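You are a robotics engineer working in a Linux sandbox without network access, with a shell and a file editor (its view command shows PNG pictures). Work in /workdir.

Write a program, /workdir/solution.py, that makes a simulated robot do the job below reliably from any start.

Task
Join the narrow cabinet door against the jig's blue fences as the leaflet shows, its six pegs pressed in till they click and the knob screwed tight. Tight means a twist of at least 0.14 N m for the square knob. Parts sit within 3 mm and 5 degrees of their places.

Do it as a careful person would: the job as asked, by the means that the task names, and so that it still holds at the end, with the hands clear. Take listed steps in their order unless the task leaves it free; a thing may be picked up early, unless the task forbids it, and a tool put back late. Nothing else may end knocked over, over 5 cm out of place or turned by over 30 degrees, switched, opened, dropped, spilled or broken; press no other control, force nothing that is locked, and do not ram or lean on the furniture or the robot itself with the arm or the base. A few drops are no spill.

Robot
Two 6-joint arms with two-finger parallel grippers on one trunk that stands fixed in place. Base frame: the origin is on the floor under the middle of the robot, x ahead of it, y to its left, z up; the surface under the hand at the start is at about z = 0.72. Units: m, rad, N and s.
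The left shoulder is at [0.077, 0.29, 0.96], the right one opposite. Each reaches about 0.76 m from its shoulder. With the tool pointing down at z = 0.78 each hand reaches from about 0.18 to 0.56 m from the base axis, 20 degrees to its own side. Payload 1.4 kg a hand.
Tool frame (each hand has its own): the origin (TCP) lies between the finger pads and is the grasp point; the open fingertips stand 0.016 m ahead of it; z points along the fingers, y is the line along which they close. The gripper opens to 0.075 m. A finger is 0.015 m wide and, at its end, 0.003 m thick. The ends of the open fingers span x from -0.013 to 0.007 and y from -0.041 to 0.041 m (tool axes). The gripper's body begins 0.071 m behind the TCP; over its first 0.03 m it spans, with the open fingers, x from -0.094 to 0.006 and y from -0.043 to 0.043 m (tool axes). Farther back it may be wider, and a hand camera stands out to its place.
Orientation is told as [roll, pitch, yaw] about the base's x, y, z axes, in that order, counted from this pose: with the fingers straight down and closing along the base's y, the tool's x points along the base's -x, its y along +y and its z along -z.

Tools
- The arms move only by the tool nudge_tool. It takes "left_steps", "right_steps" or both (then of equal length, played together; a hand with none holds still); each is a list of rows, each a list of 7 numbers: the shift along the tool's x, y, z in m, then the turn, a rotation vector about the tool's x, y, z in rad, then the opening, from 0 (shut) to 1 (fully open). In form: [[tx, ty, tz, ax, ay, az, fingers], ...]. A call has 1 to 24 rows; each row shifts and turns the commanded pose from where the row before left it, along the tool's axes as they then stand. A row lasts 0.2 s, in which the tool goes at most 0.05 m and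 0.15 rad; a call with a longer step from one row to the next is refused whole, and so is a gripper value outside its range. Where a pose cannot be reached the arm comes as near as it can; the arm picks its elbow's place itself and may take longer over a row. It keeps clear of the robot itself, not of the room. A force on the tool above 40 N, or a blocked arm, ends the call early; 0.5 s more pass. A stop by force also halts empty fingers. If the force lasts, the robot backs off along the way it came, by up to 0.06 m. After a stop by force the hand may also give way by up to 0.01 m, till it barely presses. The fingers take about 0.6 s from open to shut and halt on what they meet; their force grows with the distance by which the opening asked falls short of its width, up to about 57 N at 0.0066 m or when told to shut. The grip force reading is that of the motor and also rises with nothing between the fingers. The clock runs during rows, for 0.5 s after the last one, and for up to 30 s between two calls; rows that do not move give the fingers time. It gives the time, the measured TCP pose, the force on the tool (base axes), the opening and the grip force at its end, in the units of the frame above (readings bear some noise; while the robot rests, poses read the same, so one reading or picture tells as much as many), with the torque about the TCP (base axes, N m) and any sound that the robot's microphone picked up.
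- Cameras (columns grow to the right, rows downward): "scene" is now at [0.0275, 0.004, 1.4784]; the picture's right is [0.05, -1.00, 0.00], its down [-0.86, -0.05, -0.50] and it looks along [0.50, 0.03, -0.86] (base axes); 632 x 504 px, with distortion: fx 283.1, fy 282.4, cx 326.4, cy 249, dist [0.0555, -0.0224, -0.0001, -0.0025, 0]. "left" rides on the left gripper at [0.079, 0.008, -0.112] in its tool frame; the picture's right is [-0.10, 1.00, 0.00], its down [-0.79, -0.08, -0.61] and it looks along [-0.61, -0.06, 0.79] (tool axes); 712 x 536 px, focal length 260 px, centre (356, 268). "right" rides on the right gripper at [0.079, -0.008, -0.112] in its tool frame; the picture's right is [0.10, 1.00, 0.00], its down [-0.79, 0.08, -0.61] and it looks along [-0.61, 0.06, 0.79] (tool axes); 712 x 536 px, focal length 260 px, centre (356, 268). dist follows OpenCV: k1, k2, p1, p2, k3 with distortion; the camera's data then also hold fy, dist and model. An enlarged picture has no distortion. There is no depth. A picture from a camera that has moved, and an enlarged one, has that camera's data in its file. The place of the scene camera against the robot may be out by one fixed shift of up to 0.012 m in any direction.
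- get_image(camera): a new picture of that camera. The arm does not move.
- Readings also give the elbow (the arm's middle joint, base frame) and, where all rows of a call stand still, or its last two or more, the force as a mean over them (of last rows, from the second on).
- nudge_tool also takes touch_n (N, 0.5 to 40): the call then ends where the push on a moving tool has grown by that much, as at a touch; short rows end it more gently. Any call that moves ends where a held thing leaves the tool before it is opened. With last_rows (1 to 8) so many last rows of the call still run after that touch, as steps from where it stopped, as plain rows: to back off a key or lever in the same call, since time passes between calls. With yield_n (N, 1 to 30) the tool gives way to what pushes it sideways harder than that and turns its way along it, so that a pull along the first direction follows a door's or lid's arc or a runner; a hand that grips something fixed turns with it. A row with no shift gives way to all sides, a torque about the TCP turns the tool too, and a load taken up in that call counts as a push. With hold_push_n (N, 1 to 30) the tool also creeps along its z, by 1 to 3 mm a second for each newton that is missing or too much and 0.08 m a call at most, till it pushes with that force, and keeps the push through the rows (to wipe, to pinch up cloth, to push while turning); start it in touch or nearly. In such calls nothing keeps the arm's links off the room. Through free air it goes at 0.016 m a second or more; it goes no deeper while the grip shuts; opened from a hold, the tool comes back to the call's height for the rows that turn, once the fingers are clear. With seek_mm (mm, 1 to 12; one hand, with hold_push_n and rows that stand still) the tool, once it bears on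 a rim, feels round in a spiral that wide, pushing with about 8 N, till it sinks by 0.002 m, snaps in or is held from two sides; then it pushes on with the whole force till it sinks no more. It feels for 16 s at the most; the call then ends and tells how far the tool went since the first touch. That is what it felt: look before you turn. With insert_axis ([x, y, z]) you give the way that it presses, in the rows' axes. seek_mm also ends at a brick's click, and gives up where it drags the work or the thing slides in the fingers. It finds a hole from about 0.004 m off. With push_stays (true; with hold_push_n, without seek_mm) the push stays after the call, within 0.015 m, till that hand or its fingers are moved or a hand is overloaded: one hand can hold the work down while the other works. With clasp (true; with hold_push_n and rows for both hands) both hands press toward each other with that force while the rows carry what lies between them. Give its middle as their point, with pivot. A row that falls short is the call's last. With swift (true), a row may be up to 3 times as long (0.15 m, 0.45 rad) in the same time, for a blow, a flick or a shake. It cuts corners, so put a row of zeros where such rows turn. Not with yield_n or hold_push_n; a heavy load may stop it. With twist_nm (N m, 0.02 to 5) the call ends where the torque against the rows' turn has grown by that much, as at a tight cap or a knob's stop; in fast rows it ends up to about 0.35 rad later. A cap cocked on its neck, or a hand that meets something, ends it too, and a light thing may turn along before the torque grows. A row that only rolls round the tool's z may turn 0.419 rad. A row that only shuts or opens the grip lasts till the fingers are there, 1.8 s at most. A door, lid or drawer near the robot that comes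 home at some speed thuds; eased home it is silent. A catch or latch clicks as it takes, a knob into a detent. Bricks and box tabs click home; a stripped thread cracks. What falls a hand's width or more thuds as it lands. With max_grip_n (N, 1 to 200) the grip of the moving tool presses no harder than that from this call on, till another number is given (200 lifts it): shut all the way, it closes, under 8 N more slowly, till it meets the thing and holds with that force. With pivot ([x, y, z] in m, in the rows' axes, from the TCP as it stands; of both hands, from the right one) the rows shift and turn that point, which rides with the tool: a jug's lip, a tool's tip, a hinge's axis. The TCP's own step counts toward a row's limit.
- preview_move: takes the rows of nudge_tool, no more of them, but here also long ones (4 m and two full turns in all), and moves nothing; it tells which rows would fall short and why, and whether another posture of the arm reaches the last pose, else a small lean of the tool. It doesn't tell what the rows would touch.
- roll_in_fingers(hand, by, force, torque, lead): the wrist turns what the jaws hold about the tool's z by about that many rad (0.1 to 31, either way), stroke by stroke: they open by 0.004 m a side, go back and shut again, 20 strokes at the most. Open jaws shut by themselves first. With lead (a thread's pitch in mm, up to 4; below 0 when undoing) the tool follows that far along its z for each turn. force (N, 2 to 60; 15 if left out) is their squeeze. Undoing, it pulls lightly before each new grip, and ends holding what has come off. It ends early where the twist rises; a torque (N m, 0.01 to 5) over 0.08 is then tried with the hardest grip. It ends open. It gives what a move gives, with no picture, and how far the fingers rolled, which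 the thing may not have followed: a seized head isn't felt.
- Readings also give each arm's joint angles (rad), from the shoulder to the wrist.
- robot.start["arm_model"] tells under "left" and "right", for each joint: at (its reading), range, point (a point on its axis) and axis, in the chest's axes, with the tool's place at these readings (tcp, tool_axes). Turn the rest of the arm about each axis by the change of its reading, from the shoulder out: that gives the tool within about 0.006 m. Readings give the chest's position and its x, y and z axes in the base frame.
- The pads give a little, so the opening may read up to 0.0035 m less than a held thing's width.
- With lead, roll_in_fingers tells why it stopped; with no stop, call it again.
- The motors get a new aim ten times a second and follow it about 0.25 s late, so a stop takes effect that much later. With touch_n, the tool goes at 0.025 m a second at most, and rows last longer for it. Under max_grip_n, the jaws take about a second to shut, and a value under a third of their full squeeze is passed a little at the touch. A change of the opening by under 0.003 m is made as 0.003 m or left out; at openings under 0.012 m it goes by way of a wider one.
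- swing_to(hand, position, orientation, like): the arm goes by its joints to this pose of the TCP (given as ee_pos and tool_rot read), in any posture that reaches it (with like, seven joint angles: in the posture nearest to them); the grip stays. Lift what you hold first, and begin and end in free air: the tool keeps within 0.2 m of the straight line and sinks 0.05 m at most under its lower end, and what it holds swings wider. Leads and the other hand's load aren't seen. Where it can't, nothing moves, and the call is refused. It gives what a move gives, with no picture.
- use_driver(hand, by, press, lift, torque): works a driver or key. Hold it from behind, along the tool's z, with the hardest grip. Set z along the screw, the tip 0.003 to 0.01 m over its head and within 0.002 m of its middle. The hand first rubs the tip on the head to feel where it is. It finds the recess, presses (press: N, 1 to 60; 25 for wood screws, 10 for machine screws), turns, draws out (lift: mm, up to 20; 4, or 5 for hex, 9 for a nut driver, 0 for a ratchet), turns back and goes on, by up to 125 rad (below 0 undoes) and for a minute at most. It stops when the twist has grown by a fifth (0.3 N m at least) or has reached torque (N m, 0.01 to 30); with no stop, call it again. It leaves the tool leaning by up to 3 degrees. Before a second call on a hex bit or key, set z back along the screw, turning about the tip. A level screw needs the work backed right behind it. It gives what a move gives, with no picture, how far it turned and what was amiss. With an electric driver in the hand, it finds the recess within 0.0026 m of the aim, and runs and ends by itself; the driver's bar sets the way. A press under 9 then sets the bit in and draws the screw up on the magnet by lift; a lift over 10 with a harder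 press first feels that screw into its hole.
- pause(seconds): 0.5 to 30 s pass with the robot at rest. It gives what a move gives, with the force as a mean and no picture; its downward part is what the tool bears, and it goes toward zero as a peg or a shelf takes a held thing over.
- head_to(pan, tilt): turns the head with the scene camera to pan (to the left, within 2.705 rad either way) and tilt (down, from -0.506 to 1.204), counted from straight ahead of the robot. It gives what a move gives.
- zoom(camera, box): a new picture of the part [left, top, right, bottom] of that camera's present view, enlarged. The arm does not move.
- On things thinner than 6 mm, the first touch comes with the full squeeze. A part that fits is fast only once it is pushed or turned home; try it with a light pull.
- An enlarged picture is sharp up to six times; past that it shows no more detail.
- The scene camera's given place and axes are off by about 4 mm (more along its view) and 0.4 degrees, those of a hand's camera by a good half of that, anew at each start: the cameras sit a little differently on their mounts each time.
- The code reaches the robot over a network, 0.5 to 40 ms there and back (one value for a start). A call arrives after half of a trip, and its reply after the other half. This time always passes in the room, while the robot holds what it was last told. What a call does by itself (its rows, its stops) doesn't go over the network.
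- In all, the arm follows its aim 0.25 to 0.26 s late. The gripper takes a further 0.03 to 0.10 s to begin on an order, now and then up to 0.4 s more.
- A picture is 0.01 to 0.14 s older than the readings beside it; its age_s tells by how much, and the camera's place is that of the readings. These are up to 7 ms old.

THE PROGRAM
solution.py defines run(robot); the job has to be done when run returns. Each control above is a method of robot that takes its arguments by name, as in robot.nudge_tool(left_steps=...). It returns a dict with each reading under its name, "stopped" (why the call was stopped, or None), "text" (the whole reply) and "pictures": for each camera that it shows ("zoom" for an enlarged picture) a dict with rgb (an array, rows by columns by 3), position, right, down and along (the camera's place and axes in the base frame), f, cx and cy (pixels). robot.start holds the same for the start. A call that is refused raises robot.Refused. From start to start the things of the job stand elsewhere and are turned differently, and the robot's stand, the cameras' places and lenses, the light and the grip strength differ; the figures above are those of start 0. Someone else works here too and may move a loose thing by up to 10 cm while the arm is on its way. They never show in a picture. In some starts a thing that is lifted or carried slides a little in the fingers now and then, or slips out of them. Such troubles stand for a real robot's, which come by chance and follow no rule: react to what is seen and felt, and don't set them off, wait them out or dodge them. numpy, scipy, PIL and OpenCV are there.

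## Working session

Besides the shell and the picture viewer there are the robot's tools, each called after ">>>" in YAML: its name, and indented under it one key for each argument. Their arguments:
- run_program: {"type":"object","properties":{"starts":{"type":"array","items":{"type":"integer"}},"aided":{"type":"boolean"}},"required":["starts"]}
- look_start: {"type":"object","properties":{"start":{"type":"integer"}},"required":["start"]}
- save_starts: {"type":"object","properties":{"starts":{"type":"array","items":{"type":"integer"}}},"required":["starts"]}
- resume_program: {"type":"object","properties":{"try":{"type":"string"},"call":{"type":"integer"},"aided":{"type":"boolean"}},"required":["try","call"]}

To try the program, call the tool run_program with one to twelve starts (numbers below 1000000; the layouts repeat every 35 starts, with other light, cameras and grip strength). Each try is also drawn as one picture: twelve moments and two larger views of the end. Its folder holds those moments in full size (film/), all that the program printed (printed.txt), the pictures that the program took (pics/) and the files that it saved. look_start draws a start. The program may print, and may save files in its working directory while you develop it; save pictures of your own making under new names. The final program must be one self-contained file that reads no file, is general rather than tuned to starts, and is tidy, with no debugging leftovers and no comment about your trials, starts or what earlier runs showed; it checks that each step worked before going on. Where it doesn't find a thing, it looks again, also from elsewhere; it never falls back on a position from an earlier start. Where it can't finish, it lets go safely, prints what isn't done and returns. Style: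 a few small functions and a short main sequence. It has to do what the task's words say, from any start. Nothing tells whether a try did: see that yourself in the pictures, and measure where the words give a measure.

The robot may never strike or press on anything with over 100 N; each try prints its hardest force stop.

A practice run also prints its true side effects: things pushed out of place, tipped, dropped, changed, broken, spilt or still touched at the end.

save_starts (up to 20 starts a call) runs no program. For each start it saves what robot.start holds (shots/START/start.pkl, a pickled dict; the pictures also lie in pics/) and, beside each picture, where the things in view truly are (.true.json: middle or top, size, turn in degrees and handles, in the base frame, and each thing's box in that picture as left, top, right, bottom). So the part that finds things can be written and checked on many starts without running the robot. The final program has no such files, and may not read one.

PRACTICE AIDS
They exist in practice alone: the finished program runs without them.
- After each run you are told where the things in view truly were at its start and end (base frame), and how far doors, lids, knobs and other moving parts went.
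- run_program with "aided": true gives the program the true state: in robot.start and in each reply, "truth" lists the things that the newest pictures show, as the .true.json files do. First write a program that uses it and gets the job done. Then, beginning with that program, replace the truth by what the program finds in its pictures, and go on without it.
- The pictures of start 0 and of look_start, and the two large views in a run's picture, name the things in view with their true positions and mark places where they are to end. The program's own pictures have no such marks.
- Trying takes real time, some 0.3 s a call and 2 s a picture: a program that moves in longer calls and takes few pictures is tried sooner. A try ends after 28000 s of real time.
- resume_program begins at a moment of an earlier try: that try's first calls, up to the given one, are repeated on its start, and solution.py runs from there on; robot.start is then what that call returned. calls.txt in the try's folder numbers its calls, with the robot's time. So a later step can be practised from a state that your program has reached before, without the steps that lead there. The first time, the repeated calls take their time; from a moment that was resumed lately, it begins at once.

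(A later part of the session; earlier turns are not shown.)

```bash
cd /workdir && cat src/40_arm.py
```

```text
# ---------------------------------------------------------------- an arm, and how it differs from its readings

JOINTS = [0, 1, 3, 4, 5, 6]
USUAL_ERRORS = np.r_[[0] * 6, 0, 1, 11, 15, [0] * 8, 2.2, 1.3, 0.4, 0.2, 1.2, 0.6, [0] * 6] / 1000
ERROR_SIZES = np.r_[[40] * 6, 4, 4, 8, 8, 9, 9, 9, 15, 15, 1, 1, 1, [0.6] * 6, 1, 1, 1, 3, 3, 3] / 1000
PLAY = 0.0023
FRICTION_LAG = np.array([1.0, 5.5, 5.0, 8.0, 8.0, 8.0]) / 1000
FLEX = np.array([0, 0.3, 1.5, 11, 15, 0]) / 1000
GIVE = FLEX + 1 / np.array([200, 500, 340, 18, 18, 18])
READING_NOISE = np.r_[[0.0003] * 3, [0.001] * 3]


def read_pose(reply, side):
    return pose(reply[side + "_ee_pos"], Rotation.from_euler("xyz", reply[side + "_tool_rot"]).as_matrix() @ FINGERS_DOWN)


def straight(*corners):
    """Poses close together on straight lines through the corners."""
    poses = [corners[0]]
    for corner in corners[1:]:
        leg = twist_to(poses[-1], corner)
        count = int(max(norm(leg[:3]) / 0.008, norm(leg[3:]) / 0.05)) + 2
        poses += list(twisted(poses[-1], np.outer(np.arange(1, count + 1) / count, leg)))
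    return np.array(poses)


class Linkage:
    """The arm's joints, with a Kalman filter on its errors.

    The errors are: six joint offsets, four sags under gravity, the base's shift and tilt, the tool's shift, six
    backlashes, and a twist that holds only near the present pose.  `taut` tells which way each backlash is taken up.
    """

    def __init__(self, start, side):
        model = start["arm_model"][side]
        self.zero, self.limits = np.array(model["at"])[JOINTS], np.array(model["range"])[JOINTS].T + [[0.03], [-0.03]]
        self.limits[0, 2] = 0.36
        self.pivots = np.array(model["point"])[JOINTS] + start["chest position"]
        self.axes = np.array(model["axis"])[JOINTS]
        self.axes /= norm(self.axes)[:, None]
        self.tool = pose(np.add(model["tcp"], start["chest position"]),
                         Rotation.from_matrix(np.transpose(model["tool_axes"])).as_matrix())
        self.errors, self.covariance, self.taut = USUAL_ERRORS, np.diag(ERROR_SIZES ** 2), np.zeros(6)

    def chain(self, q):
        """The tool's pose as it would be read, its twist for each joint, and the joints' places."""
        T, pivots, axes = pose(np.zeros((*q.shape[:-1], 3))), [], []
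        for k, (pivot, axis) in enumerate(zip(self.pivots, self.axes)):
            pivots.append(T[..., :3, :3] @ pivot + T[..., :3, 3])
            axes.append(T[..., :3, :3] @ axis)
            R = turn((q[..., k, None] - self.zero[k]) * axis)
            T = T @ pose(pivot - R @ pivot, R)
        T, pivots, axes = T @ self.tool, np.stack(pivots, -2), np.stack(axes, -2)
        return T, np.concatenate([np.cross(axes, T[..., None, :3, 3] - pivots), axes], -1).swapaxes(-1, -2), pivots

    def gravity(self, q):
        """Roughly the torques that the links' weights put on the four middle joints."""
        T, twists, pivots = self.chain(q)
        centres = [(pivots[..., k, :] + pivots[..., k + 1, :]) / 2 for k in (1, 2, 3)]
        centres += [pivots[..., 5, :], (T @ (-0.044, 0, -0.09, 1))[..., :3]]
        weights = 9.81 * np.array([1.3, 1.0, 0.45, 0.4, 0.6])
        return np.stack([sum(w * (np.cross(UP, c - pivots[..., j, :]) * twists[..., 3:, j]).sum(-1)
                             for c, w in zip(centres[j - 1:], weights[j - 1:])) for j in range(1, 5)], -1)

    def true(self, q):
        """The tool's true pose at these readings, and its twists for each error."""
        torques = self.gravity(q)
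        bent = q + self.errors[:6]
        bent[..., 1:5] += self.errors[6:10] * torques
        T, twists, _ = self.chain(bent)
        slope = np.zeros((*q.shape[:-1], 6, len(self.errors)))
        slope[..., :6], slope[..., 6:10] = twists, twists[..., 1:5] * torques[..., None, :]
        slope[..., :5, 10:15], slope[..., :3, 15:18] = np.eye(5), T[..., :3, :3]
        slope[..., 18:24], slope[..., 24:] = -twists * self.taut, np.eye(6)
        for k in (0, 1):
            slope[..., :3, 13 + k] = np.cross(np.eye(3)[k], T[..., :3, 3] - self.pivots[0])
        return twisted(T, slope[..., 10:] @ self.errors[10:]), slope

    def solve(self, targets, seed=None, rounds=18):
        """The readings that bring the tool to the targets, and by how much (m) they miss."""
        if seed is None:
            wrist = targets[..., :3, 3] - 0.19 * targets[..., :3, 2] - self.pivots[0]
            seed = np.zeros((*targets.shape[:-2], 6)) + (0, 0.6, 1.6, 0.6, 1.57, 0)
            seed[..., 0] = self.axes[0, 2] * np.arctan2(wrist[..., 1], wrist[..., 0])
        q, scale = np.zeros((*targets.shape[:-2], 6)) + seed, np.r_[1, 1, 1, 0.15, 0.15, 0.15]
        for _ in range(rounds):
            T, slope = self.true(q)
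            miss, twists = twist_to(T, targets) * scale, slope[..., :6] * scale[:, None]
            if norm(miss).max() < 2e-5:
                break
            pull = np.einsum("...ij,...i->...j", twists, miss)
            free = ~((q <= self.limits[0]) & (pull < 0) | (q >= self.limits[1]) & (pull > 0))
            twists = twists * free[..., None, :]
            damping = (2e-5 + 0.2 * norm(miss) ** 2 / (norm(miss) + 0.01))[..., None, None] * np.eye(6)
            step = np.linalg.solve(twists.swapaxes(-1, -2) @ twists + damping, (pull * free)[..., None])[..., 0]
            q = (q + step).clip(*self.limits)
        return q, norm(miss)

    def forget_local(self, travel):
        kept = np.r_[np.ones(24), np.full(6, np.exp(-travel / 0.15))]
        self.errors = self.errors * kept
        self.covariance = self.covariance * np.outer(kept, kept) + np.diag((1 - kept ** 2) * ERROR_SIZES ** 2)

    def doubt(self, q):
        slope = self.true(q)[1]
        return np.linalg.cholesky(slope @ self.covariance @ slope.T + np.diag(READING_NOISE ** 2))

    def learn(self, q, fit):
        """Takes in what a fit that began with doubt(q) has found out about the tool's pose."""
        gain = self.covariance @ self.true(q)[1].T @ np.linalg.inv(fit.roots[0][:, :6]).T
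        self.errors = self.errors + gain @ fit.guess[:6]
        self.covariance = self.covariance - gain @ (np.eye(6) - np.linalg.inv(fit.information)[:6, :6]) @ gain.T


class Arm(Linkage):
    def __init__(self, robot, side):
        super().__init__(robot.start, side)
        self.robot, self.side, self.sign = robot, side, 1 if side == "left" else -1
        self.q, self.opening, self.held, self.hold, self.origin = self.zero, 0.075, None, None, None
        self.parking = pose((0.15, 0.55 * self.sign, 1.02), tool_axes(0.9 * self.sign, 0))
        self.view = Picture(robot.start["pictures"][side])
        self.note(robot.start)
        self.command = self.read
        self.mount = inverse(self.read) @ self.view.told

    def note(self, reply):
        self.reply, self.read = reply, read_pose(reply, self.side)
        self.width, self.force = reply[self.side + "_width"], np.array(reply[self.side + "_ft_force"])
        q = self.readings_for(self.read, np.array(reply[self.side + "_joint angles"])[JOINTS])
        self.forget_local(0.25 * norm(q - self.q))
        self.q, self.taut = q, (self.taut + (q - self.q) / PLAY).clip(-1, 1)

    def readings_for(self, T, q, damping=1e-3):
        for _ in range(2):
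            there, twists, _ = self.chain(q)
            q = q + np.linalg.solve(twists.T @ twists + damping * np.eye(6), twists.T @ twist_to(there, T))
        return q

    @property
    def pose(self):
        return self.true(self.q)[0]

    def send(self, commands, **options):
        """Plays poses, as the robot would read them, row by row; tells whether all were played."""
        self.stopped = ""
        for first in range(0, len(commands), 24):
            poses = np.array([self.command, *commands[first:first + 24]])
            steps = twist_to(np.eye(4), inverse(poses[:-1]) @ poses[1:])
            rows = [[*step, float(self.opening / 0.075)] for step in steps.tolist()]
            self.note(self.robot.nudge_tool(**{self.side + "_steps": rows}, **options))
            self.command = poses[-1]
            if self.reply["stopped"]:
                self.stopped = self.reply["stopped"]
                self.swing(self.read)
                if self.held and "left the tool" in self.stopped:
                    self.lose()
                return False
        return True

    def lose(self):
        thing, self.held = self.held, None
        thing.pose = self.pose @ inverse(self.hold)
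        raise Trouble(f"the {thing.kind} has slipped out of the fingers")

    def play(self, commands, pace, **options):
        """Goes through these joint commands, easing in and out."""
        poses = np.array([self.command, *self.chain(np.array(commands))[0]])
        legs = twist_to(poses[:-1], poses[1:])
        time = np.r_[0, np.cumsum(np.maximum(norm(legs[:, :3]) / 0.046, norm(legs[:, 3:]) / 0.138) / pace + 1e-9)]
        count = int(np.ceil(time[-1] + 1.2))
        speeds = np.minimum(np.minimum(np.arange(count) + 0.6, np.arange(count)[::-1] * 0.5 + 0.25), 1)
        at = np.interp(np.cumsum(speeds) / speeds.sum() * time[-1], time, np.arange(len(time)))
        leg = at.astype(int).clip(0, len(legs) - 1)
        poses = twisted(poses[leg], legs[leg] * (at - leg)[:, None])
        return self.send([*poses, poses[-1]], **options)

    @property
    def lead(self):
        """How far each joint's command is ahead of its reading."""
        return self.readings_for(self.command, self.q, 1e-7) - self.q

    def follow(self, path, pace, **options):
        """Goes through these joint readings, with each joint's command ahead by its friction and backlash."""
        lead, taut, commands = self.lead, self.taut, []
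        for q, step in zip(path, np.diff([self.q, *path], axis=0)):
            lead, taut = (lead + 6 * step).clip(-FRICTION_LAG, FRICTION_LAG), (taut + step / PLAY).clip(-1, 1)
            commands.append(q + lead + (taut - self.taut) * self.errors[18:24])
        arrived = self.play(commands, pace, **options)
        if arrived:
            self.taut = taut
        return arrived

    def move(self, *targets, pace=0.4, **options):
        """Straight lines of the tool through the targets."""
        path, miss = self.solve(straight(self.pose, *targets)[1:], self.q)
        if miss.max() > 0.006:
            raise Trouble("the way is out of reach")
        return self.follow(path, pace, **options)

    def shift(self, by, stride=0.003, **options):
        """A small move by the three big joints alone, which stick and slip less than those of the wrist."""
        slope, count = self.true(self.q)[1][:3, :3], int(norm(by) / stride) + 1
        step = np.r_[np.linalg.solve(slope.T @ slope + 2e-4 * np.eye(3), slope.T @ by), 0, 0, 0]
        way = np.sign(step) * (np.abs(step) > 0.0005)
        start = self.q + way * FRICTION_LAG + np.abs(way) * (way - self.taut) * self.errors[18:24]
        before = self.pose
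        arrived = self.send(self.chain(start + np.outer(np.r_[1:count + 1, count] / count, step))[0], **options)
        debug("shift", self, by, before, step)
        return arrived

    def miss(self, target, point=(0, 0, 0)):
        """The way from a point that rides on the tool to where it is with the tool at the target."""
        return apply(target, point) - apply(self.pose, point)

    def bearing(self, point):
        """Where a point that rides on the tool is, with the links bent by the upward force on it."""
        twists = self.true(self.q)[1][:3, 1:5]
        return apply(self.pose, point) + twists @ (FLEX[1:5] * twists[2] * max(0.0, self.force[2] - 1))

    def creep(self, spot, point=(0, 0, 0), force=8, tolerance=0.0005):
        """Brings a point of the tool down to the spot in small steps, or till it clicks or pushes this hard.

        Once it bears, the commands of all joints lead so that the push stays upright.  Tells whether it clicked.
        """
        command, level = self.q + self.lead, self.bearing(point)[2]
        for count in range(80):
            at, twists = self.bearing(point), self.true(self.q)[1][:3, :6]
            debug("press", self, spot - at)
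            if norm(spot - at) < tolerance + 0.00003 * count or self.force[2] > force:
                return False
            bears = np.clip((self.force[2] - 2) / 3, 0, 1)
            level = np.clip(level + bears * (at[2] - level), at[2] - 0.004, at[2] + 0.004)
            down = min(level - spot[2], 2.2 * tolerance if norm((spot - at)[:2]) < 2.2 * tolerance and bears < 0.5 else 0.0004)
            steps = np.linalg.solve(twists[:, :3].T @ twists[:, :3] + 2e-4 * np.eye(3), twists[:, :3].T)
            gains = 0.25 * bears + (1 - bears) * np.array([0.7, 0.6, 0.25])
            command[:3] += gains * (steps @ (np.r_[spot[:2], level] - at).clip(-0.004, 0.004)) - steps[:, 2] * down
            command, level = command - 1.6 * bears * GIVE * twists[2], level - down
            if not self.send([self.chain(command)[0]] * 2):
                raise Trouble("the hand was stopped on its way down")
            if "snap" in self.reply["text"] or "click" in self.reply["text"]:
                return True
        return False

    def drag(self, targets, push):
        """Moves through the targets while pressing down; the soft arm is sent further till it gets there or slips off."""
        way = self.miss(targets[-1]) * (1, 1, 0)
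        self.move(*targets, pace=0.12, hold_push_n=push, insert_axis=(-self.read[2, :3]).tolist())
        for _ in range(4):
            miss = self.miss(targets[-1])
            debug("dragging", miss * 1000, self.force)
            if miss @ way < 0.004 * norm(way) or miss[2] > 0.0055 or self.stopped:
                break
            self.send(shifted(self.command, np.outer((0.3, 0.6, 0.6), miss * (1, 1, 0))), hold_push_n=push,
                      insert_axis=(-self.read[2, :3]).tolist())
        self.swing(self.read)

    def ease(self):
        """Takes the push off the tool."""
        self.play([self.q + FLEX * self.true(self.q)[1][2, :6] * max(0.0, self.force[2])], 0.2)

    def grip(self, opening, **options):
        self.opening = min(opening, 0.075)
        self.send([self.command] * 2, **options)

    def swing(self, T):
        """Goes by the robot's own way to a pose as it is read, which also renews the record of the command."""
        self.note(self.robot.swing_to(
            hand=self.side, position=T[:3, 3].tolist(), like=np.insert(self.q, 2, 0).tolist(),
            orientation=Rotation.from_matrix(T[:3, :3] @ FINGERS_DOWN).as_euler("xyz").tolist()))
        self.command = T

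    def picture(self, points=None, margin=0.02):
        """A picture of the hand's camera, enlarged around the points if there are any."""
        if points is None:
            return Picture(self.robot.get_image(camera=self.side)["pictures"][self.side])
        view, camera = self.view, self.pose @ self.mount
        pixels = view.pixels(camera, points).clip(0, view.size)
        half = np.ptp(pixels, axis=0) / 2 + margin * view.f / norm(points.mean(0) - camera[:3, 3])
        half = view.size / 2 * np.clip((2 * half / view.size).max(), 1 / 6, 1)
        middle = ((pixels.min(0) + pixels.max(0)) / 2).clip(half, view.size - half)
        return Picture(self.zoom(middle - half, middle + half))

    def zoom(self, low, high):
        return self.robot.zoom(camera=self.side, box=np.r_[low, high].tolist())["pictures"]["zoom"]

    def wide_picture(self):
        """The part of the view that the fingers leave free, finer than a plain picture shows it."""
        corners = itertools.product((0.02, 0.33, 0.64), (0, 0.31))
        return mosaic([self.zoom(self.view.size * corner, self.view.size * np.add(corner, 0.34)) for corner in corners])

    def find_mount(self):
        """The open fingertips show how the camera sits on the hand."""
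        picture = self.picture(apply(self.pose, OPEN_TIPS.points), 0.008)
        fit = Fit([picture], self.mount, np.eye(4), spread(*[0.0025] * 3, *[0.004] * 3),
                  [(Thing("tips", np.eye(4), OPEN_TIPS), FIXED)]).search().refine()
        if fit.matches[0] > 0.8:
            self.mount = fit.keep()
        return fit.matches[0] > 0.8
```

```bash
cd /workdir && cat src/50_bench.py
```

```text
# ---------------------------------------------------------------- the bench and what lies on it

PARTS = ["stile", "stile", "rail", "rail", "knob rail", "panel", "panel", "knob", "holder"] + ["peg"] * 6
STATIONS = [(0.36, 0.1, 0, -22), (0.36, 0.38, 0, -22), (0.5, 0.15, 0, 12), (0.5, 0.38, 0, 12), (0.5, 0.3, -1.3, -10)]
TIP_SIDES = [(5.5, 16), (-5.2, 15), (-23.2, -6), (-70, -61), (6, -61), (6, -6)]


def finger_points():
    """Points on the edges of the finger on the +y side when shut, with the room that each needs."""
    corners = np.array([(x, np.interp(-z, (-16, 6, 61), (3.2, 6, 26)), z) for x, z in TIP_SIDES])
    shares = [np.linspace(0, 1, n, endpoint=False)[:, None] for n in (4, 8, 6, 1, 6, 8)]
    outer = np.vstack([a + (b - a) * share for a, b, share in zip(corners, np.roll(corners, -1, 0), shares)])
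    points = np.vstack([outer, outer * (1, 0, 1)]) / 1000
    return points, np.interp(-points[:, 2], (0, 0.05), (0.0, 0.003))


FINGER_POINTS, FINGER_ROOM = finger_points()
BODY_POINTS = np.array([(x, y, z) for x in (-94, -60, -25, 6) for y in np.linspace(-43, 43, 7) for z in (-71, -101)]) / 1000
BODY_ROOM = np.interp(BODY_POINTS[:, 0], (-0.094, -0.025), (0.0115, 0.003))
STALK_POINTS = np.array([(79, -9, -114), (79, 9, -114), (60, 0, -119), (40, 0, -124), (20, 0, -129), (-44, 0, -140),
                         (-44, 0, -190)]) / 1000
STALK_ROOM = [0.017, 0.017, 0.01, 0.01, 0.01, 0.045, 0.055]


def hand_points(opening, body_room=BODY_ROOM):
    finger = FINGER_POINTS + (0, opening / 2, 0)
    return (np.vstack([finger, finger * (1, -1, 1), BODY_POINTS, STALK_POINTS]),
            np.r_[FINGER_ROOM, FINGER_ROOM, body_room, STALK_ROOM])


BASE_PLATE = block("base plate", -1, 0.19, -0.45, 0.45, 0.81, 0.92)


def plate_gaps(arm, q):
    """The room between the hand and the robot's own base plate, which the robot judges by its readings."""
    return clearance(arm.chain(q)[0], *hand_points(0.05, BODY_ROOM.clip(max=0.003)), [BASE_PLATE])


class Bench:
    """What is known about the table, the things on it and the arms."""

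    def __init__(self, robot):
        self.robot, self.arms = robot, [Arm(robot, "left"), Arm(robot, "right")]
        self.loose, self.joined, self.lost = [], [], []
        self.active, self.focus, self.play, self.whim = None, None, FIXED, 0.0
        for arm in self.arms:
            arm.swing(arm.parking)
        robot.head_to(pan=0.0, tilt=1.04)
        self.scene = Picture(robot.get_image(camera="scene")["pictures"]["scene"])
        picture = self.head_picture()
        view = Overview(picture, picture.told, [TRUNK])
        self.jig = view.find_jig()
        if self.jig.match < 0.6:
            raise Trouble("the jig is not in sight")
        self.leaflet, self.head = view.find_leaflet(self.jig), view.camera
        self.left = view.table_edge(apply(self.jig.pose, (-0.05, 0.05, 0)), (0, 1, 0))[1]
        self.furnish()
        self.find_loose(self.overview(picture, self.head, [TRUNK]))
        self.front = min(apply(thing.pose, thing.shape.skin)[:, 0].min() for thing in self.things)

    def overview(self, picture, camera, cover):
        return Overview(picture, camera, [self.leaflet, *cover], self.left)

    def furnish(self):
        self.furniture = [Thing("leaflet", self.leaflet.pose, LEAFLET_STAND),
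                          block("chest", self.jig.place[0] - 0.14, 2, self.left, 2, 0, TABLE + 0.125)]

    @property
    def things(self):
        """All that stands on the table."""
        return [thing for thing in (self.jig, *self.joined, *self.loose) if all(thing is not arm.held for arm in self.arms)]

    def head_zoom(self, points):
        pixels = self.scene.pixels(self.scene.told, points)
        middle = (pixels.min(0) + pixels.max(0)) / 2
        half = self.scene.size / 2 * max(1 / 6, ((np.ptp(pixels, axis=0) + 8) / self.scene.size).max())
        return self.robot.zoom(camera="scene", box=np.r_[middle - half, middle + half].tolist())["pictures"]["zoom"]

    def head_picture(self):
        tiles = itertools.product(((0.17, 0.45), (0.45, 0.83)), ((-0.6, -0.19), (-0.19, 0.19), (0.19, 0.6)))
        return mosaic([self.head_zoom(box(*xs, *ys, TABLE, TABLE)) for xs, ys in tiles])

    def missing(self):
        return list((Counter(PARTS) - Counter(thing.kind for thing in self.joined + self.loose)).elements())

    def find_loose(self, view):
        """Looks for the missing things: lying flat anywhere, and fallen near where one of their kind was lost."""
        found = view.find_parts([kind for kind in self.missing() if kind != "peg"], self.things)
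        lost = {thing.kind for thing in self.lost} - {"peg", "holder"}
        self.loose += [thing for thing in found if thing.kind not in lost]
        for kind in (kind for kind in self.missing() if kind in lost):
            rivals = [thing for thing in found if thing.kind == kind and not any(overlap(thing, other) for other in self.things)]
            places = [thing.place for thing in self.lost if thing.kind == kind][-2:]
            self.loose += view.find_fallen(kind, places, rivals, self.things)
        self.loose += view.find_pegs(self.missing().count("peg"), self.things)
        debug("found", self, view)

    def survey(self, by_head=True):
        """Keeps the things that are still where they were, and looks for the others and the last one handled anew."""
        self.use(None)
        view = self.overview(self.head_picture(), self.head, [TRUNK])
        if self.play.size:
            Fit([view.picture], self.head, np.eye(4), FIXED, [(thing, FIXED) for thing in self.joined],
                self.loose, self.joined, 3 * self.play).search().refine().move_group()
        while 0 < len(self.joined) <= len(SLOTS) and not all(map(view.covers_board, self.joined)):
            self.loose, self.play = self.loose + [self.joined.pop()], FIXED
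        for thing in list(self.loose):
            if thing.kind == "peg" or thing is self.focus or not view.still_there(thing, self.things):
                self.loose.remove(thing)
                self.lost.append(thing)
        if by_head:
            self.find_loose(view)

    def search(self, kind):
        """Looks with the hands' cameras from above several parts of the table, till such a thing is found."""
        stations = [(arm, pose((x, y * arm.sign, 0.95), tool_axes(yaw * arm.sign, tilt * DEG)))
                    for x, y, yaw, tilt in STATIONS for arm in self.arms]
        lost = [thing.place for thing in self.lost if thing.kind == kind][-1:] or [(0.5, -0.3, 0) if kind == "peg" else (0.2, 0, 0)]
        for arm, station in sorted(stations, key=lambda pair: norm(pair[1][:3, 3] + 0.1 * pair[1][:3, 2] - lost[0])):
            if strain(self, arm, station[None], 0.075, [])[0] < np.inf:
                arm.opening = 0.075
                self.travel(arm, station)
                self.look(arm)
                self.find_loose(self.overview(arm.wide_picture(), arm.pose @ arm.mount, gripper_things(arm.pose, arm.width)))
                if any(thing.kind == kind for thing in self.loose):
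                    return
        raise Trouble(f"no {kind} is in sight")

    def inspect(self, part, root):
        """Parks the hands and measures a part against the jig in an enlarged picture of the head camera."""
        self.use(None)
        self.focus = part
        picture = Picture(self.head_zoom(apply(self.jig.pose, box(-0.165, 0.02, -0.35, 0.024, 0.012, 0.03))))
        loose = [(part, root)] + [(thing, FIXED) for thing in self.joined if thing is not part and self.play.size]
        fit = Fit([picture], self.head, np.eye(4), spread(0.0005, 0.0005, 0, 0, 0, 0), loose,
                  self.things_but(*dict(loose)), self.joined, 2 * self.play).search()
        fit.keep()
        loose = [(part, root), (self.jig, FIXED)] + [(thing, self.looseness(thing)) for thing in self.joined if thing is not part]
        fit = Fit([picture], self.head, np.eye(4), spread(0.0005, 0.0005, 0.0005, 0, 0, 0.001), loose,
                  group=self.joined, play=self.play).refine((4, 3, 3, 2))
        debug("inspect", fit, part)
        if fit.matches[0] < 0.5:
            raise Trouble(f"the {part.kind} is not where it should be")
        fit.keep()

    def any(self, kind):
        """A loose thing of this kind."""
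        if all(thing.kind != kind for thing in self.loose):
            self.search(kind)
        return next(thing for thing in self.loose if thing.kind == kind)

    def things_but(self, *these):
        return [thing for thing in self.things if all(thing is not other for other in these)]

    def obstacles(self, *ignore):
        return self.things_but(*ignore) + self.furniture + [TABLE_TOP]

    def use(self, arm):
        """Only one arm at a time is over the table."""
        if self.active not in (None, arm):
            other, here = self.active, self.active.pose
            other.follow(other.solve(straight(here, shifted(here, UP * max(0.0, TABLE + 0.16 - here[2, 3]))), other.q)[0], 0.8)
            other.swing(other.parking)
        self.active = arm

    def room(self, tools, opening, ignore=()):
        """How far a hand stays from everything at each of these poses."""
        return clearance(tools, *hand_points(opening), self.obstacles(*ignore))

    def gaps(self, tools, arm):
        """The same for this arm's hand as it is, with what it holds."""
        gaps = self.room(tools, max(arm.opening, arm.width))
        if arm.held:
            gaps = np.minimum(gaps, clearance(tools, apply(inverse(arm.hold), arm.held.shape.skin), 0.0, self.obstacles()))
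        return gaps

    def heights(self, arm, tools):
        """The least heights at which the hand passes over everything along these poses, with gentle slopes."""
        lifts = np.arange(0, 0.16, 0.007)
        gaps = self.gaps(shifted(tools, lifts[:, None, None] * UP).reshape(-1, 4, 4), arm).reshape(len(lifts), -1)
        needed = tools[:, 2, 3] + lifts[(gaps >= np.minimum(0.012, gaps.max(0) - 0.001)).argmax(0)]
        legs = twist_to(tools[:-1], tools[1:])
        way = np.r_[0, np.cumsum(norm(legs[:, :2]) + 0.1 * norm(legs[:, 3:]))]
        apart = (np.abs(way - way[:, None]) - 0.02).clip(0)
        return np.maximum(tools[:, 2, 3], np.where(needed > tools[:, 2, 3], needed - 0.6 * apart, 0).max(1))

    def passage(self, arm, target, end, detour):
        """The joints' way to the target, bowed aside by the detour and lifted over everything, and its least gap."""
        here, best = arm.pose, (0.0, None)
        across = np.linspace(arm.q, end, int(max(np.abs(end - arm.q).max(), 8 * norm(detour)) / 0.025) + 2)
        level = shifted(arm.true(across)[0], np.outer(np.sin(np.linspace(0, np.pi, len(across))), detour))
        level[:, 2, 3] = np.maximum(level[:, 2, 3] * (not arm.held), np.linspace(here[2, 3], target[2, 3], len(level)))
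        heights = self.heights(arm, level)
        for lift in (0.0, 0.015, 0.03, 0.05, 0.08, 0.12, 0.18):
            level[:, 2, 3] = np.maximum(heights, min(here[2, 3], target[2, 3]) + lift)
            up, down = arm.solve(straight(here, level[0]), arm.q)[0], arm.solve(straight(level[-1], target), end)[0]
            path = np.vstack([up, arm.solve(level, across, 8)[0], down])
            gaps = np.minimum(self.gaps(arm.true(path)[0], arm), plate_gaps(arm, path) + 0.005)
            gap = gaps[len(up):-len(down)].min()
            legs_free = gaps[:len(up)].min() > min(0, gaps[0]) - 0.002 and gaps[-len(down):].min() > 0
            if legs_free and gap > best[0] and np.abs(np.diff(path, axis=0)).max() < 0.3:
                best = gap, path
            if best[0] > 0.01:
                break
        return best

    def travel(self, arm, target):
        """Lifts the hand just enough to pass over everything, and brings it to the target."""
        self.use(arm)
        if not arm.held and arm.width > arm.opening + 0.02:
            arm.grip(arm.opening)
        (end, miss), best = arm.solve(target), (0.0, None)
        if miss > 0.003:
            raise Trouble("the place is out of reach")
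        for x, y in ((0, 0), (-0.08, 0), (-0.04, -0.08), (-0.04, 0.08), (0.06, 0)):
            best = max(best, self.passage(arm, target, end, np.array([x, y, 0])), key=lambda way: way[0])
            if best[0] > 0.006:
                break
        if best[0] < 0.001:
            raise Trouble("there is no free way")
        if not arm.follow(best[1], 0.4 if arm.held else 0.9):
            raise Trouble("the hand was stopped on its way")

    def look(self, arm, focus=None, root=FIXED, close=None):
        """Fits the things in the hand's picture, and in one enlarged around the close points; the arm learns from it.

        Tells how well the focus matched.
        """
        self.picture = arm.picture()
        pictures = [self.picture] + ([] if close is None else [arm.picture(close, 0.012)])
        tool, loose = arm.pose, [(focus, root)] if focus else []
        for thing in self.things:
            seen = self.picture.within(self.picture.pixels(tool @ arm.mount, apply(thing.pose, thing.shape.points))).mean()
            size = thing.shape.radius * self.picture.f / norm(thing.place - tool[:3, 3])
            if thing is not focus and seen > 0.05 and size > 20:
                loose.append((thing, FIXED))
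        cover = [self.leaflet, *gripper_things(tool, arm.width)]
        if arm.held:
            arm.held.pose = tool @ inverse(arm.hold)
            cover.append(arm.held)
        rough = Fit(pictures, tool, arm.mount, arm.doubt(arm.q), loose, cover, self.joined, self.play).search()
        loose = [(thing, root if thing in (focus, self.jig) else self.looseness(thing)) for thing, root in loose]
        fit = Fit(pictures, tool, arm.mount, arm.doubt(arm.q), loose, cover, self.joined, self.play)
        fit.guess[:len(rough.guess)] = rough.guess
        fit.refine()
        debug("look", fit, arm, focus)
        if fit.overall < 0.45:
            return 0.0
        arm.learn(arm.q, fit)
        fit.move_group()
        if focus and fit.matches[0] > 0.45:
            focus.pose = fit.poses()[1]
        return fit.matches[0] if focus else fit.overall

    def looseness(self, thing):
        shift = 0.0005 if thing in self.joined else 0.001
        return sliding(shift, min(0.03, 0.6 * shift / thing.shape.radius))

    def calibrate(self, arm):
        """A few looks at the jig from different sides teach the arm its errors."""
        middle = apply(self.jig.pose, (-0.11, -0.165 + 0.04 * arm.sign, 0))
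        ahead = np.arctan2(*(middle - arm.pivots[0])[1::-1])
        views = [((-0.05, 0, 0.17), 0, 12), ((-0.02, 0.05, 0.11), -0.7, 25), ((-0.05, -0.05, 0.1), 0.7, 15),
                 ((-0.03, 0, 0.08), 0, 30)]
        mounted, good = False, 0
        for offset, yaw, tilt in views * 2:
            targets = np.array([pose(middle + offset, tool_axes(ahead + yaw, (tilt + more) * DEG)) for more in range(0, 31, 5)])
            self.travel(arm, targets[(strain(self, arm, targets, 0.075, []) + 0.2 * np.arange(len(targets))).argmin()])
            mounted = mounted or arm.find_mount()
            good += self.look(arm) > 0.6
            if mounted and good == len(views):
                return
        raise Trouble(f"the {arm.side} camera does not match what it sees")
```

```bash
cd /workdir && cat src/60_carry.py
```

```text
# ---------------------------------------------------------------- picking up and putting down

HOVER = 0.035
SQUEEZE = 35
RESTS = {"peg": [on_side(0.007)], "knob": [np.eye(4), on_side(0.015)]}
TILTS = np.r_[-40, -37, -33, -28, -20:41:10, 45, 50, 54] * DEG
FINGERTIP_SPOTS = {"knob": (0.006, 0.025, None), "panel": (0.006, 0.019, None), "peg": (-0.003, 0.007, 0.014),
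                   "shank": (-0.016, 0.012, 0.028)}
Grip = namedtuple("Grip", "hold width opening cost")


@functools.cache
def pinch(tilt, depth):
    """A point of the pad near its tip and this high above its lowest corner, from the tool's origin."""
    axes = tool_axes(0, tilt)
    corners = np.array([(x, 0, z) for x, z in TIP_SIDES]) @ axes.T / 1000
    level = corners[:, 2].min() + depth
    back, front = sorted((a + (b - a) * (level - a[2]) / (b[2] - a[2]) for a, b in zip(corners, np.roll(corners, 1, 0))
                          if (a[2] < level) != (b[2] < level)), key=lambda end: end @ axes[:, 2])
    return front + (back - front) * min(0.5, 0.007 / norm(back - front))


def hand_at(point, across, tilt, depth):
    """The hand with its pads at the point, closing along the line across, and tilted about that line."""
    ahead = np.cross(across, UP) / norm(across[:2])
    axes = np.c_[ahead, across, np.cross(ahead, across)]
    return pose(point - axes @ pinch(tilt, depth), axes @ tool_axes(0, tilt))


def level_line(yaw):
    return np.array([np.cos(yaw), np.sin(yaw), 0])


def on_head(thing):
    return thing.kind == "peg" and thing.pose[2, 2] < -0.7


def peg_spots(peg):
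    """Where the fingers may meet a peg: point, the line along which they close, its width, the pads' depth, a cost."""
    if peg.pose[2, 2] > 0.7:
        return [(peg.place + 0.001 * UP, level_line(k * 15 * DEG), 0.014, 0.004, 0) for k in range(24)]
    lines = [level_line(np.arctan2(peg.pose[0, 2], -peg.pose[1, 2]) + k * 15 * DEG) for k in range(24)]
    return ([(apply(peg.pose, (0, 0, 0.0036)), lines[k], 0.014, 0.0056, 0) for k in (0, 12)]
            + [(apply(peg.pose, (0, 0, -0.006)), lines[k], 0.022, 0.0056, 12) for k in (6, 18)]
            + [(peg.place, lines[k], 0.018, 0.0056, 15 + abs(wrap(k, 12))) for k in range(24) if 0 < abs(wrap(k, 12)) < 5])


def part_spots(part):
    """The same for the other things; one that does not lie flat may also be taken with less of the pads."""
    spots = {"stile": [((0, y, 0.01), 0, 0.042, 0.007, abs(y) * 40) for y in (0, -0.025, 0.025, -0.06, 0.06)],
             "panel": [((0, y, 0.01), 0, 0.058, 0.0075, abs(y) * 30) for y in (0, -0.02, 0.02)],
             "knob": [((0, 0, 0.021), yaw, 0.03, 0.007, 0) for yaw in (0, 90)]}.get(part.kind, [((0, 0, 0.01), 90, 0.04, 0.007, 0)])
    skews = (0,) if part.kind in ("stile", "panel") else (0, -15, 15, -30, 30)
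    return [(apply(part.pose, point), part.pose[:3, :3] @ level_line((yaw + flip + skew) * DEG), width + abs(skew) / 2000,
             depth - less, cost + (skew != 0) * 15 + abs(skew) / 5 + 1000 * less)
            for point, yaw, width, depth, cost in spots for flip in (0, 180) for skew in skews
            for less in ((0,) if lies_flat(part.pose) else (0, 0.004))]


def grips_of(thing):
    back, (spots, play) = inverse(thing.pose), (peg_spots, 0.007) if thing.kind == "peg" else (part_spots, 0.011)
    return [Grip(back @ hand_at(point, across, tilt, depth), width, width + play, cost + (tilt - 0.3) ** 2 / 2)
            for point, across, width, depth, cost in spots(thing) if abs(across[2]) < 0.7 for tilt in TILTS]


def strain(bench, arm, tools, opening, ignore):
    """A cost for having the hand at each of these poses: endless out of reach or in collision."""
    costs = np.full(len(tools), np.inf)
    wrists = apply(tools, [(-0.044, 0, -0.19)])[:, 0]
    some = np.flatnonzero((norm(wrists - arm.pivots[0]) < 0.64) & (tools[:, 2, 2] < -0.4) & (tools[:, 2, 0] < 0.67))
    if len(some):
        q, miss = arm.solve(tools[some])
        some, q = some[miss < 3e-4], q[miss < 3e-4]
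    if len(some):
        above, miss = arm.solve(shifted(tools[some], (HOVER + 0.01) * UP), q, 6)
        some, q, above = some[miss < 3e-4], q[miss < 3e-4], above[miss < 3e-4]
    if len(some):
        slack = np.minimum(q - arm.limits[0], arm.limits[1] - q)
        wide = [clearance(shifted(tools[some], lift * UP), *hand_points(opening), bench.furniture) - 0.003 for lift in (0, 0.045)]
        wide += [plate_gaps(arm, q), plate_gaps(arm, above)]
        gaps = np.minimum(bench.room(tools[some], opening, ignore), np.min(wide, 0) / 6)
        costs[some] = np.where(gaps > 0, 4 * np.exp(-slack / 0.12).sum(1) + 12 * np.exp(-gaps.clip(0) / 0.001), np.inf)
    return costs


def strains(bench, arm, thing, grips, places):
    """The strain of each grip (rows) with the thing at each place (columns)."""
    costs = np.full((len(grips), len(places)), np.inf)
    for opening in {grip.opening for grip in grips}:
        rows = [k for k, grip in enumerate(grips) if grip.opening == opening]
        tools = places[None] @ np.array([grips[k].hold for k in rows])[:, None]
        costs[rows] = strain(bench, arm, tools.reshape(-1, 4, 4), opening, [thing]).reshape(len(rows), -1)
    return costs


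def squared(kind, hold):
    """The hold once the shut fingers have turned the thing square to them; a peg's is then told from above."""
    across = np.arctan2(hold[1, 1], hold[0, 1])
    if kind != "peg":
        return flat(0, 0, 0, -wrap(across, np.pi / 2)) @ hold
    hold = flat(0, 0, 0, np.pi / 2 - across) @ hold
    return hold if hold[0, 2] < 0 else flat(0, 0, 0, np.pi) @ hold


class Route:
    """Ways to bring a thing of some kind to one of the goals, if need be by putting it down and taking it anew."""

    def __init__(self, bench, kind, goals, goal_costs=0.0):
        self.bench, self.kind, self.goals = bench, kind, np.array(goals)
        self.goal_costs = goal_costs + bench.whim * RANDOM.random(len(goals))

    def to_goals(self, arm, thing, grips):
        costs = np.full((len(grips), len(self.goals)), np.inf)
        exact = [k for k, grip in enumerate(grips) if grip.cost < 10]
        costs[exact] = strains(self.bench, arm, thing, [grips[k] for k in exact], self.goals)
        others = [other for other in self.bench.loose if other is not thing and other.kind != "holder"]
        return costs + np.where(clearance(self.goals, thing.shape.skin, 0.0, others) > 0, self.goal_costs, np.inf)

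    def stops(self, thing):
        """Free places on the table and on the jig's board, and for each what it costs to go on from there."""
        options = [self.stops_at(thing, rest) for rest in RESTS.get(self.kind, [np.eye(4)])]
        return [np.concatenate(column) for column in zip(*options)]

    def stops_at(self, thing, rest):
        bench = self.bench
        spots = [(x, y, TABLE) for x in np.arange(max(bench.front + 0.02, 0.25), bench.jig.place[0] - 0.03, 0.04)
                 for y in np.arange(-0.2, min(0.21, bench.left - 0.08), 0.05)]
        places = np.array([flat(*spot, yaw) @ rest for spot in spots for yaw in np.arange(12) * 30 * DEG])
        places = places[clearance(places, thing.shape.skin, 0.0, bench.things_but(thing) + bench.furniture) > 0.018]
        if self.kind not in ("peg", "stile"):
            more = np.array([bench.jig.pose @ flat(-0.115, y, BOARD - TABLE, yaw) @ rest
                             for y in np.arange(-0.32, -0.07, 0.04) for yaw in np.arange(12) * 30 * DEG])
            places = np.vstack([places, more[clearance(more, thing.shape.skin, 0.0, bench.things_but(thing, bench.jig)) > 0.012]])
        if not len(places):
            raise Trouble("there is no room to put anything down")
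        grips, onward = grips_of(Thing(self.kind, flat(0, 0, TABLE) @ rest)), np.full(len(places), np.inf)
        for arm in bench.arms:
            costs = self.to_goals(arm, thing, grips).min(1) + [grip.cost for grip in grips]
            best = [k for k in np.argsort(costs)[:8] if costs[k] < np.inf]
            if best:
                there = strains(bench, arm, thing, [grips[k] for k in best], places) + costs[best, None]
                onward = np.minimum(onward, there.min(0))
        return places, np.minimum(onward, 100 + 50 * norm(places[:, :2, 3] - (0.33, 0)))

    def first_grip(self):
        """The arm, thing and grip that begin the easiest way."""
        options = []
        for thing, arm in itertools.product(self.bench.loose, self.bench.arms):
            if thing.kind == self.kind and not on_head(thing):
                grips = grips_of(thing)
                costs = strains(self.bench, arm, thing, grips, thing.pose[None])[:, 0] + [grip.cost for grip in grips]
                costs += self.bench.whim * RANDOM.random(len(costs))
                best = [k for k in np.argsort(costs)[:40] if costs[k] < np.inf]
                grips = [self.as_held(grips[k]) for k in best], [grips[k] for k in best]
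                if best:
                    options.append((arm, thing, *grips, costs[best], self.to_goals(arm, thing, grips[0]).min(1)))
        if not options:
            return None
        if min((costs + onward).min() for *_, costs, onward in options) > 18:
            places, onward = self.stops(options[0][1])
            places, onward = places[np.argsort(onward)[:120]], np.sort(onward)[:120]
            for arm, thing, held, _, _, direct in options:
                by_stop = (strains(self.bench, arm, thing, held[:12], places) + onward).min(1) + 10
                direct[:12] = np.minimum(direct[:12], by_stop)
        arm, thing, _, grips, costs, onward = min(options, key=lambda o: (o[4] + o[5].clip(max=999)).min())
        debug("plan", self.kind, arm.side, (costs + onward.clip(max=999)).min(), costs[(costs + onward.clip(max=999)).argmin()])
        return arm, thing, grips[(costs + onward.clip(max=999)).argmin()]

    def as_held(self, grip):
        if self.kind == "peg" and grip.cost >= 10:
            return grip
        return grip._replace(hold=squared(self.kind, grip.hold), cost=0)

    def fetch(self):
        """Gives the arm that then holds such a thing, and the goal that it reaches best."""
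        for _ in range(10):
            thing = self.bench.any(self.kind)
            first = self.first_grip()
            if first is None:
                draw_out(self.bench, thing)
            if first is None or not pick(self.bench, *first):
                continue
            arm, thing, grip = first
            held = [self.as_held(grip)._replace(hold=arm.hold)]
            costs = self.to_goals(arm, thing, held)[0]
            if costs.min() < 18:
                return arm, self.goals[costs.argmin()]
            places, onward = self.stops(thing)
            onward = onward + strains(self.bench, arm, thing, held, places)[0]
            if costs.min() < onward.min() + 10:
                return arm, self.goals[costs.argmin()]
            put_down(self.bench, arm, places[onward.argmin()] if onward.min() < np.inf else arm.origin)
        raise Trouble(f"the {self.kind} could not be brought into reach")


def fingertip_at(point, axes):
    """The hand with the lowest edge of its shut fingers at the point."""
    spots = np.vstack([FINGER_POINTS, FINGER_POINTS * (1, -1, 1)]) @ axes.T
    return pose(point - spots[spots[:, 2] < spots[:, 2].min() + 0.0003].mean(0), axes)


def fingertip_along(bench, point, way, ignore):
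    """The arm and its easiest poses, if any, for drawing a fingertip from the point along the way, perhaps straightening up."""
    angles = np.array([(yaw, tilt, roll, rise) for yaw in range(-90, 91, 15) for tilt in np.arange(-37.5, 61, 7.5)
                       for roll, rise in [(0, 21), (0, -14), *((roll, 0) for roll in range(-90, 91, 30))]]) * DEG
    tools = np.array([[fingertip_at(point + share * way, tool_axes(yaw, tilt + share * rise, roll)) for share in (0, 0.5, 1)]
                      for yaw, tilt, roll, rise in angles])
    costs = np.array([strain(bench, arm, tools.reshape(-1, 4, 4), 0.0, ignore).reshape(-1, 3).mean(1)
                      + np.abs(angles) @ (0, 2, 2, 8) + 2 * (arm is not bench.active) for arm in bench.arms])
    side, best = np.unravel_index(costs.argmin(), costs.shape)
    return (bench.arms[side], tools[best]) if costs.min() < np.inf else None


def ways_out(bench, thing):
    """Shifts that would bring the thing to where a grip reaches it, and how it would then lie; the best first."""
    ways = np.vstack([ring(radius, 0, corners=12)[1:] for radius in (0.012, 0.03, 0.05, 0.07, 0.09)][thing.kind != "peg":])
    starts = np.array([flat(*thing.place, np.arctan2(y, x)) @ on_side(0.002) if on_head(thing) else thing.pose for x, y, _ in ways])
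    others = bench.things_but(thing) + bench.furniture
    grips = [grip for grip in grips_of(Thing(thing.kind, starts[0])) if grip.cost < 17]
    free = np.all([clearance(shifted(starts, share * ways), thing.shape.skin, 0.0, others) > share * (0.25 * norm(ways)).clip(max=0.01)
                   for share in (0.3, 0.6, 1)], 0)
    costs = np.min([strains(bench, arm, thing, grips, shifted(starts, ways)) for arm in bench.arms], 0)
    costs = (costs + [[grip.cost / 2] for grip in grips]).min(0)
    costs = np.where(free, costs + (150 if thing.kind == "peg" else 20) * norm(ways) + bench.whim * RANDOM.random(len(ways)), np.inf)
    return [(ways[k], starts[k]) for k in np.argsort(costs)[:4] if costs[k] < np.inf]


def draw_out(bench, thing):
    """Moves a thing that no grip reaches with a fingertip: it slides a part, rolls a peg, or topples one that is on its head."""
    ahead, top, length = FINGERTIP_SPOTS.get("shank" if on_head(thing) else thing.kind, (0.014, 0.019, None))
    for way, start in ways_out(bench, thing):
        along = way / norm(way)
        way = along * (length or norm(way))
        plan = fingertip_along(bench, thing.place + top * (UP if length else thing.pose[:3, 2]) + ahead * along, way, [thing])
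        if plan:
            break
    else:
        raise Trouble(f"the {thing.kind} can't be taken")
    (arm, tools), planned, toppling = plan, thing.pose, on_head(thing)
    arm.opening, bench.focus = 0.0, thing
    bench.travel(arm, in_sight(bench, arm, thing, shifted(tools[0], HOVER * UP)))
    (find_peg_again if length else find_again)(bench, arm, thing)
    if norm(thing.place - planned[:3, 3]) > 0.008 or on_head(thing) != toppling:
        return
    lower(arm, shifted(tools[0], thing.place - planned[:3, 3]), force=4, tolerance=0.0007, beyond=0 if toppling else 0.005)
    tools = shifted(tools, -arm.miss(tools[0]))
    if toppling:
        arm.move(*tools[1:], pace=0.15)
    else:
        arm.drag(tools[1:], 4 if length else 6)
    debug("drawn", arm.side, thing.kind, not toppling, way * 1000, round(np.arccos(-tools[0][2, 2]) / DEG), arm.miss(tools[-1]) * 1000, arm.force)
    thing.pose = pose(thing.place + (way - arm.miss(tools[-1])) * (1, 1, 0) * (0.6 if length else 1), start[:3, :3])
    arm.move(shifted(arm.pose, HOVER * UP))
    if length:
        find_peg_again(bench, arm, thing)


def lower(arm, target, point=(0, 0, 0), force=8, tolerance=0.001, beyond=0.0):
    """Straight down till a point that rides on the tool is where the target has it; the last of the way slowly."""
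    if not arm.move(shifted(target, 0.007 * UP), pace=0.3, touch_n=16):
        raise Trouble("the hand met something on its way down")
    arm.creep(apply(target, point) - beyond * UP, point, force, tolerance)


def pick(bench, arm, thing, grip):
    """Takes the thing and lifts it; tells False if a close look shows that it lies otherwise than planned."""
    planned = hover(bench, arm, thing, grip)
    if thing.kind == "peg":
        find_peg_again(bench, arm, thing)
    else:
        find_again(bench, arm, thing)
    change = twist_to(planned, thing.pose @ grip.hold)
    if norm(change[:3]) > 0.008 or norm(change[3:]) > 0.25:
        return False
    close_on(bench, arm, thing, grip)
    arm.origin = thing.pose
    arm.move(shifted(arm.pose, 0.018 * UP))
    check_hold(arm)
    return True


def hover(bench, arm, thing, grip):
    """Brings the open hand over the grip, high enough for its camera to see the thing."""
    arm.opening, bench.focus = min(0.075, grip.opening + 0.016 * (thing.kind == "peg")), thing
    bench.travel(arm, in_sight(bench, arm, thing, shifted(thing.pose @ grip.hold, (HOVER + 0.01) * UP)))
    return thing.pose @ grip.hold


def in_sight(bench, arm, thing, tool):
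    """The tool's pose, raised if need be till nothing is between its camera and the thing."""
    for lift in np.arange(0, 0.1, 0.015):
        eye, middle = (tool @ arm.mount)[:3, 3] + lift * UP, thing.place + (0.001 if thing.kind == "peg" else 0.015) * UP
        if not any(other.shape.hides(apply(inverse(other.pose), [middle]), apply(inverse(other.pose), eye))[0]
                   for other in bench.things_but(thing)):
            return shifted(tool, lift * UP)
    return tool


def close_on(bench, arm, thing, grip):
    target = thing.pose @ grip.hold
    gaps = [bench.room(target[None], grip.opening + extra, [thing])[0] for extra in (0, 0.005, 0.01)]
    arm.opening = min(0.075, grip.opening + 0.005 * (np.array(gaps[1:]) > min(gaps[0], 0.002) - 1e-4).sum())
    arm.move(shifted(target, 0.025 * (UP - target[2, 1] * target[:3, 1])))
    if thing.kind == "peg":
        lower(arm, shifted(target, 0.008 * UP))
        bench.look(arm, thing, sliding(0.001, 0.05 * (thing.pose[2, 2] < 0.7)), apply(thing.pose, thing.shape.points))
        target = thing.pose @ grip.hold
        arm.creep(target[:3, 3], force=4.5)
    else:
        lower(arm, target)
    debug("grasp", arm, thing, target)
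    if norm(arm.miss(target)) > 0.004:
        raise Trouble(f"the fingers don't get round the {thing.kind}")
    if arm.force[2] > 4.5:
        arm.ease()
    arm.grip(0.0, max_grip_n=SQUEEZE)
    arm.held, arm.hold, arm.origin = thing, inverse(thing.pose) @ arm.pose, None
    if thing.kind != "peg" or grip.cost < 10:
        arm.hold = squared(thing.kind, arm.hold)
    if thing.kind != "peg":
        thing.pose = arm.pose @ inverse(arm.hold)
    arm.hold = arm.hold @ pose((0, inverse(arm.hold)[1, 3] - inverse(grip.hold)[1, 3], 0))


def find_again(bench, arm, thing, doubt=0.003):
    root = sliding(doubt, 0.8 * doubt / thing.shape.radius) if lies_flat(thing.pose) else tumbling(thing, 0.7 * doubt)
    if bench.look(arm, thing, root) < 0.5:
        raise Trouble(f"the {thing.kind} is not where it was")


def find_peg_again(bench, arm, peg):
    bench.look(arm)
    view = Overview(bench.picture, arm.pose @ arm.mount, gripper_things(arm.pose, arm.width))
    seen = view.peg_near(peg.place, [thing for thing in bench.things if thing is not peg])
    debug("peg", view, peg, seen)
    if seen.match < 0.5:
        raise Trouble("the peg is not where it was")
    if abs(seen.pose[2, 2]) > 0.7 and seen.pose[2, 2] * peg.pose[2, 2] > 0.7:
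        seen.pose = pose(seen.place, peg.pose[:3, :3])
    peg.pose = seen.pose


def check_hold(arm):
    """Sees how the thing sits in the fingers, and whether it has slid down. A peg is too small to show its distance."""
    if arm.width < 0.003:
        arm.lose()
    thing = Thing(arm.held.kind, inverse(arm.hold))
    picture = arm.picture(apply(arm.pose @ thing.pose, thing.shape.points), 0.008)
    fingers, down = gripper_things(np.eye(4), arm.width), np.r_[-arm.pose[2, :3], 0, 0, 0]
    loose = min(0.03, 0.001 / thing.shape.radius)
    root = spread(0.001, 0.0005, 0.001, 0.4 * loose, max(0.025, loose), max(0.015, 0.5 * loose))
    if thing.kind == "peg":
        sight = (thing.place - arm.mount[:3, 3]) / norm(thing.place - arm.mount[:3, 3])
        root[:3] -= 0.9 * np.outer(sight, sight @ root[:3])
    scales = np.array([1, 2, 2, 3, 3, 4, 6])
    fits = [Fit([picture], np.eye(4), arm.mount, FIXED, [(thing, np.c_[root * scale, down * 0.001 * (scale - 1)])],
                fingers).search().refine() for scale in scales]
    fit = fits[np.argmax([fit.matches[0] for fit in fits] - 0.01 * scales - (0.12 if thing.kind == "peg" else 0.03) * (scales > 1))]
    debug("hold", fit, arm, thing)
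    if fit.matches[0] > 0.55:
        arm.hold = inverse(fit.poses()[1])


def put_down(bench, arm, goal):
    thing = arm.held
    bench.travel(arm, shifted(goal @ arm.hold, (HOVER - 0.01) * UP))
    check_hold(arm)
    bench.look(arm)
    target, middle = goal @ arm.hold, inverse(arm.hold)[:3, 3]
    lower(arm, target, middle, 3, beyond=0.005)
    debug("put", arm, thing, goal)
    thing.pose = shifted(goal, -arm.miss(target, middle) * (1, 1, 0))
    let_go(arm)


def let_go(arm):
    arm.grip(arm.width + 0.008)
    arm.held = arm.origin = None
    arm.move(shifted(arm.pose, HOVER * UP))
```

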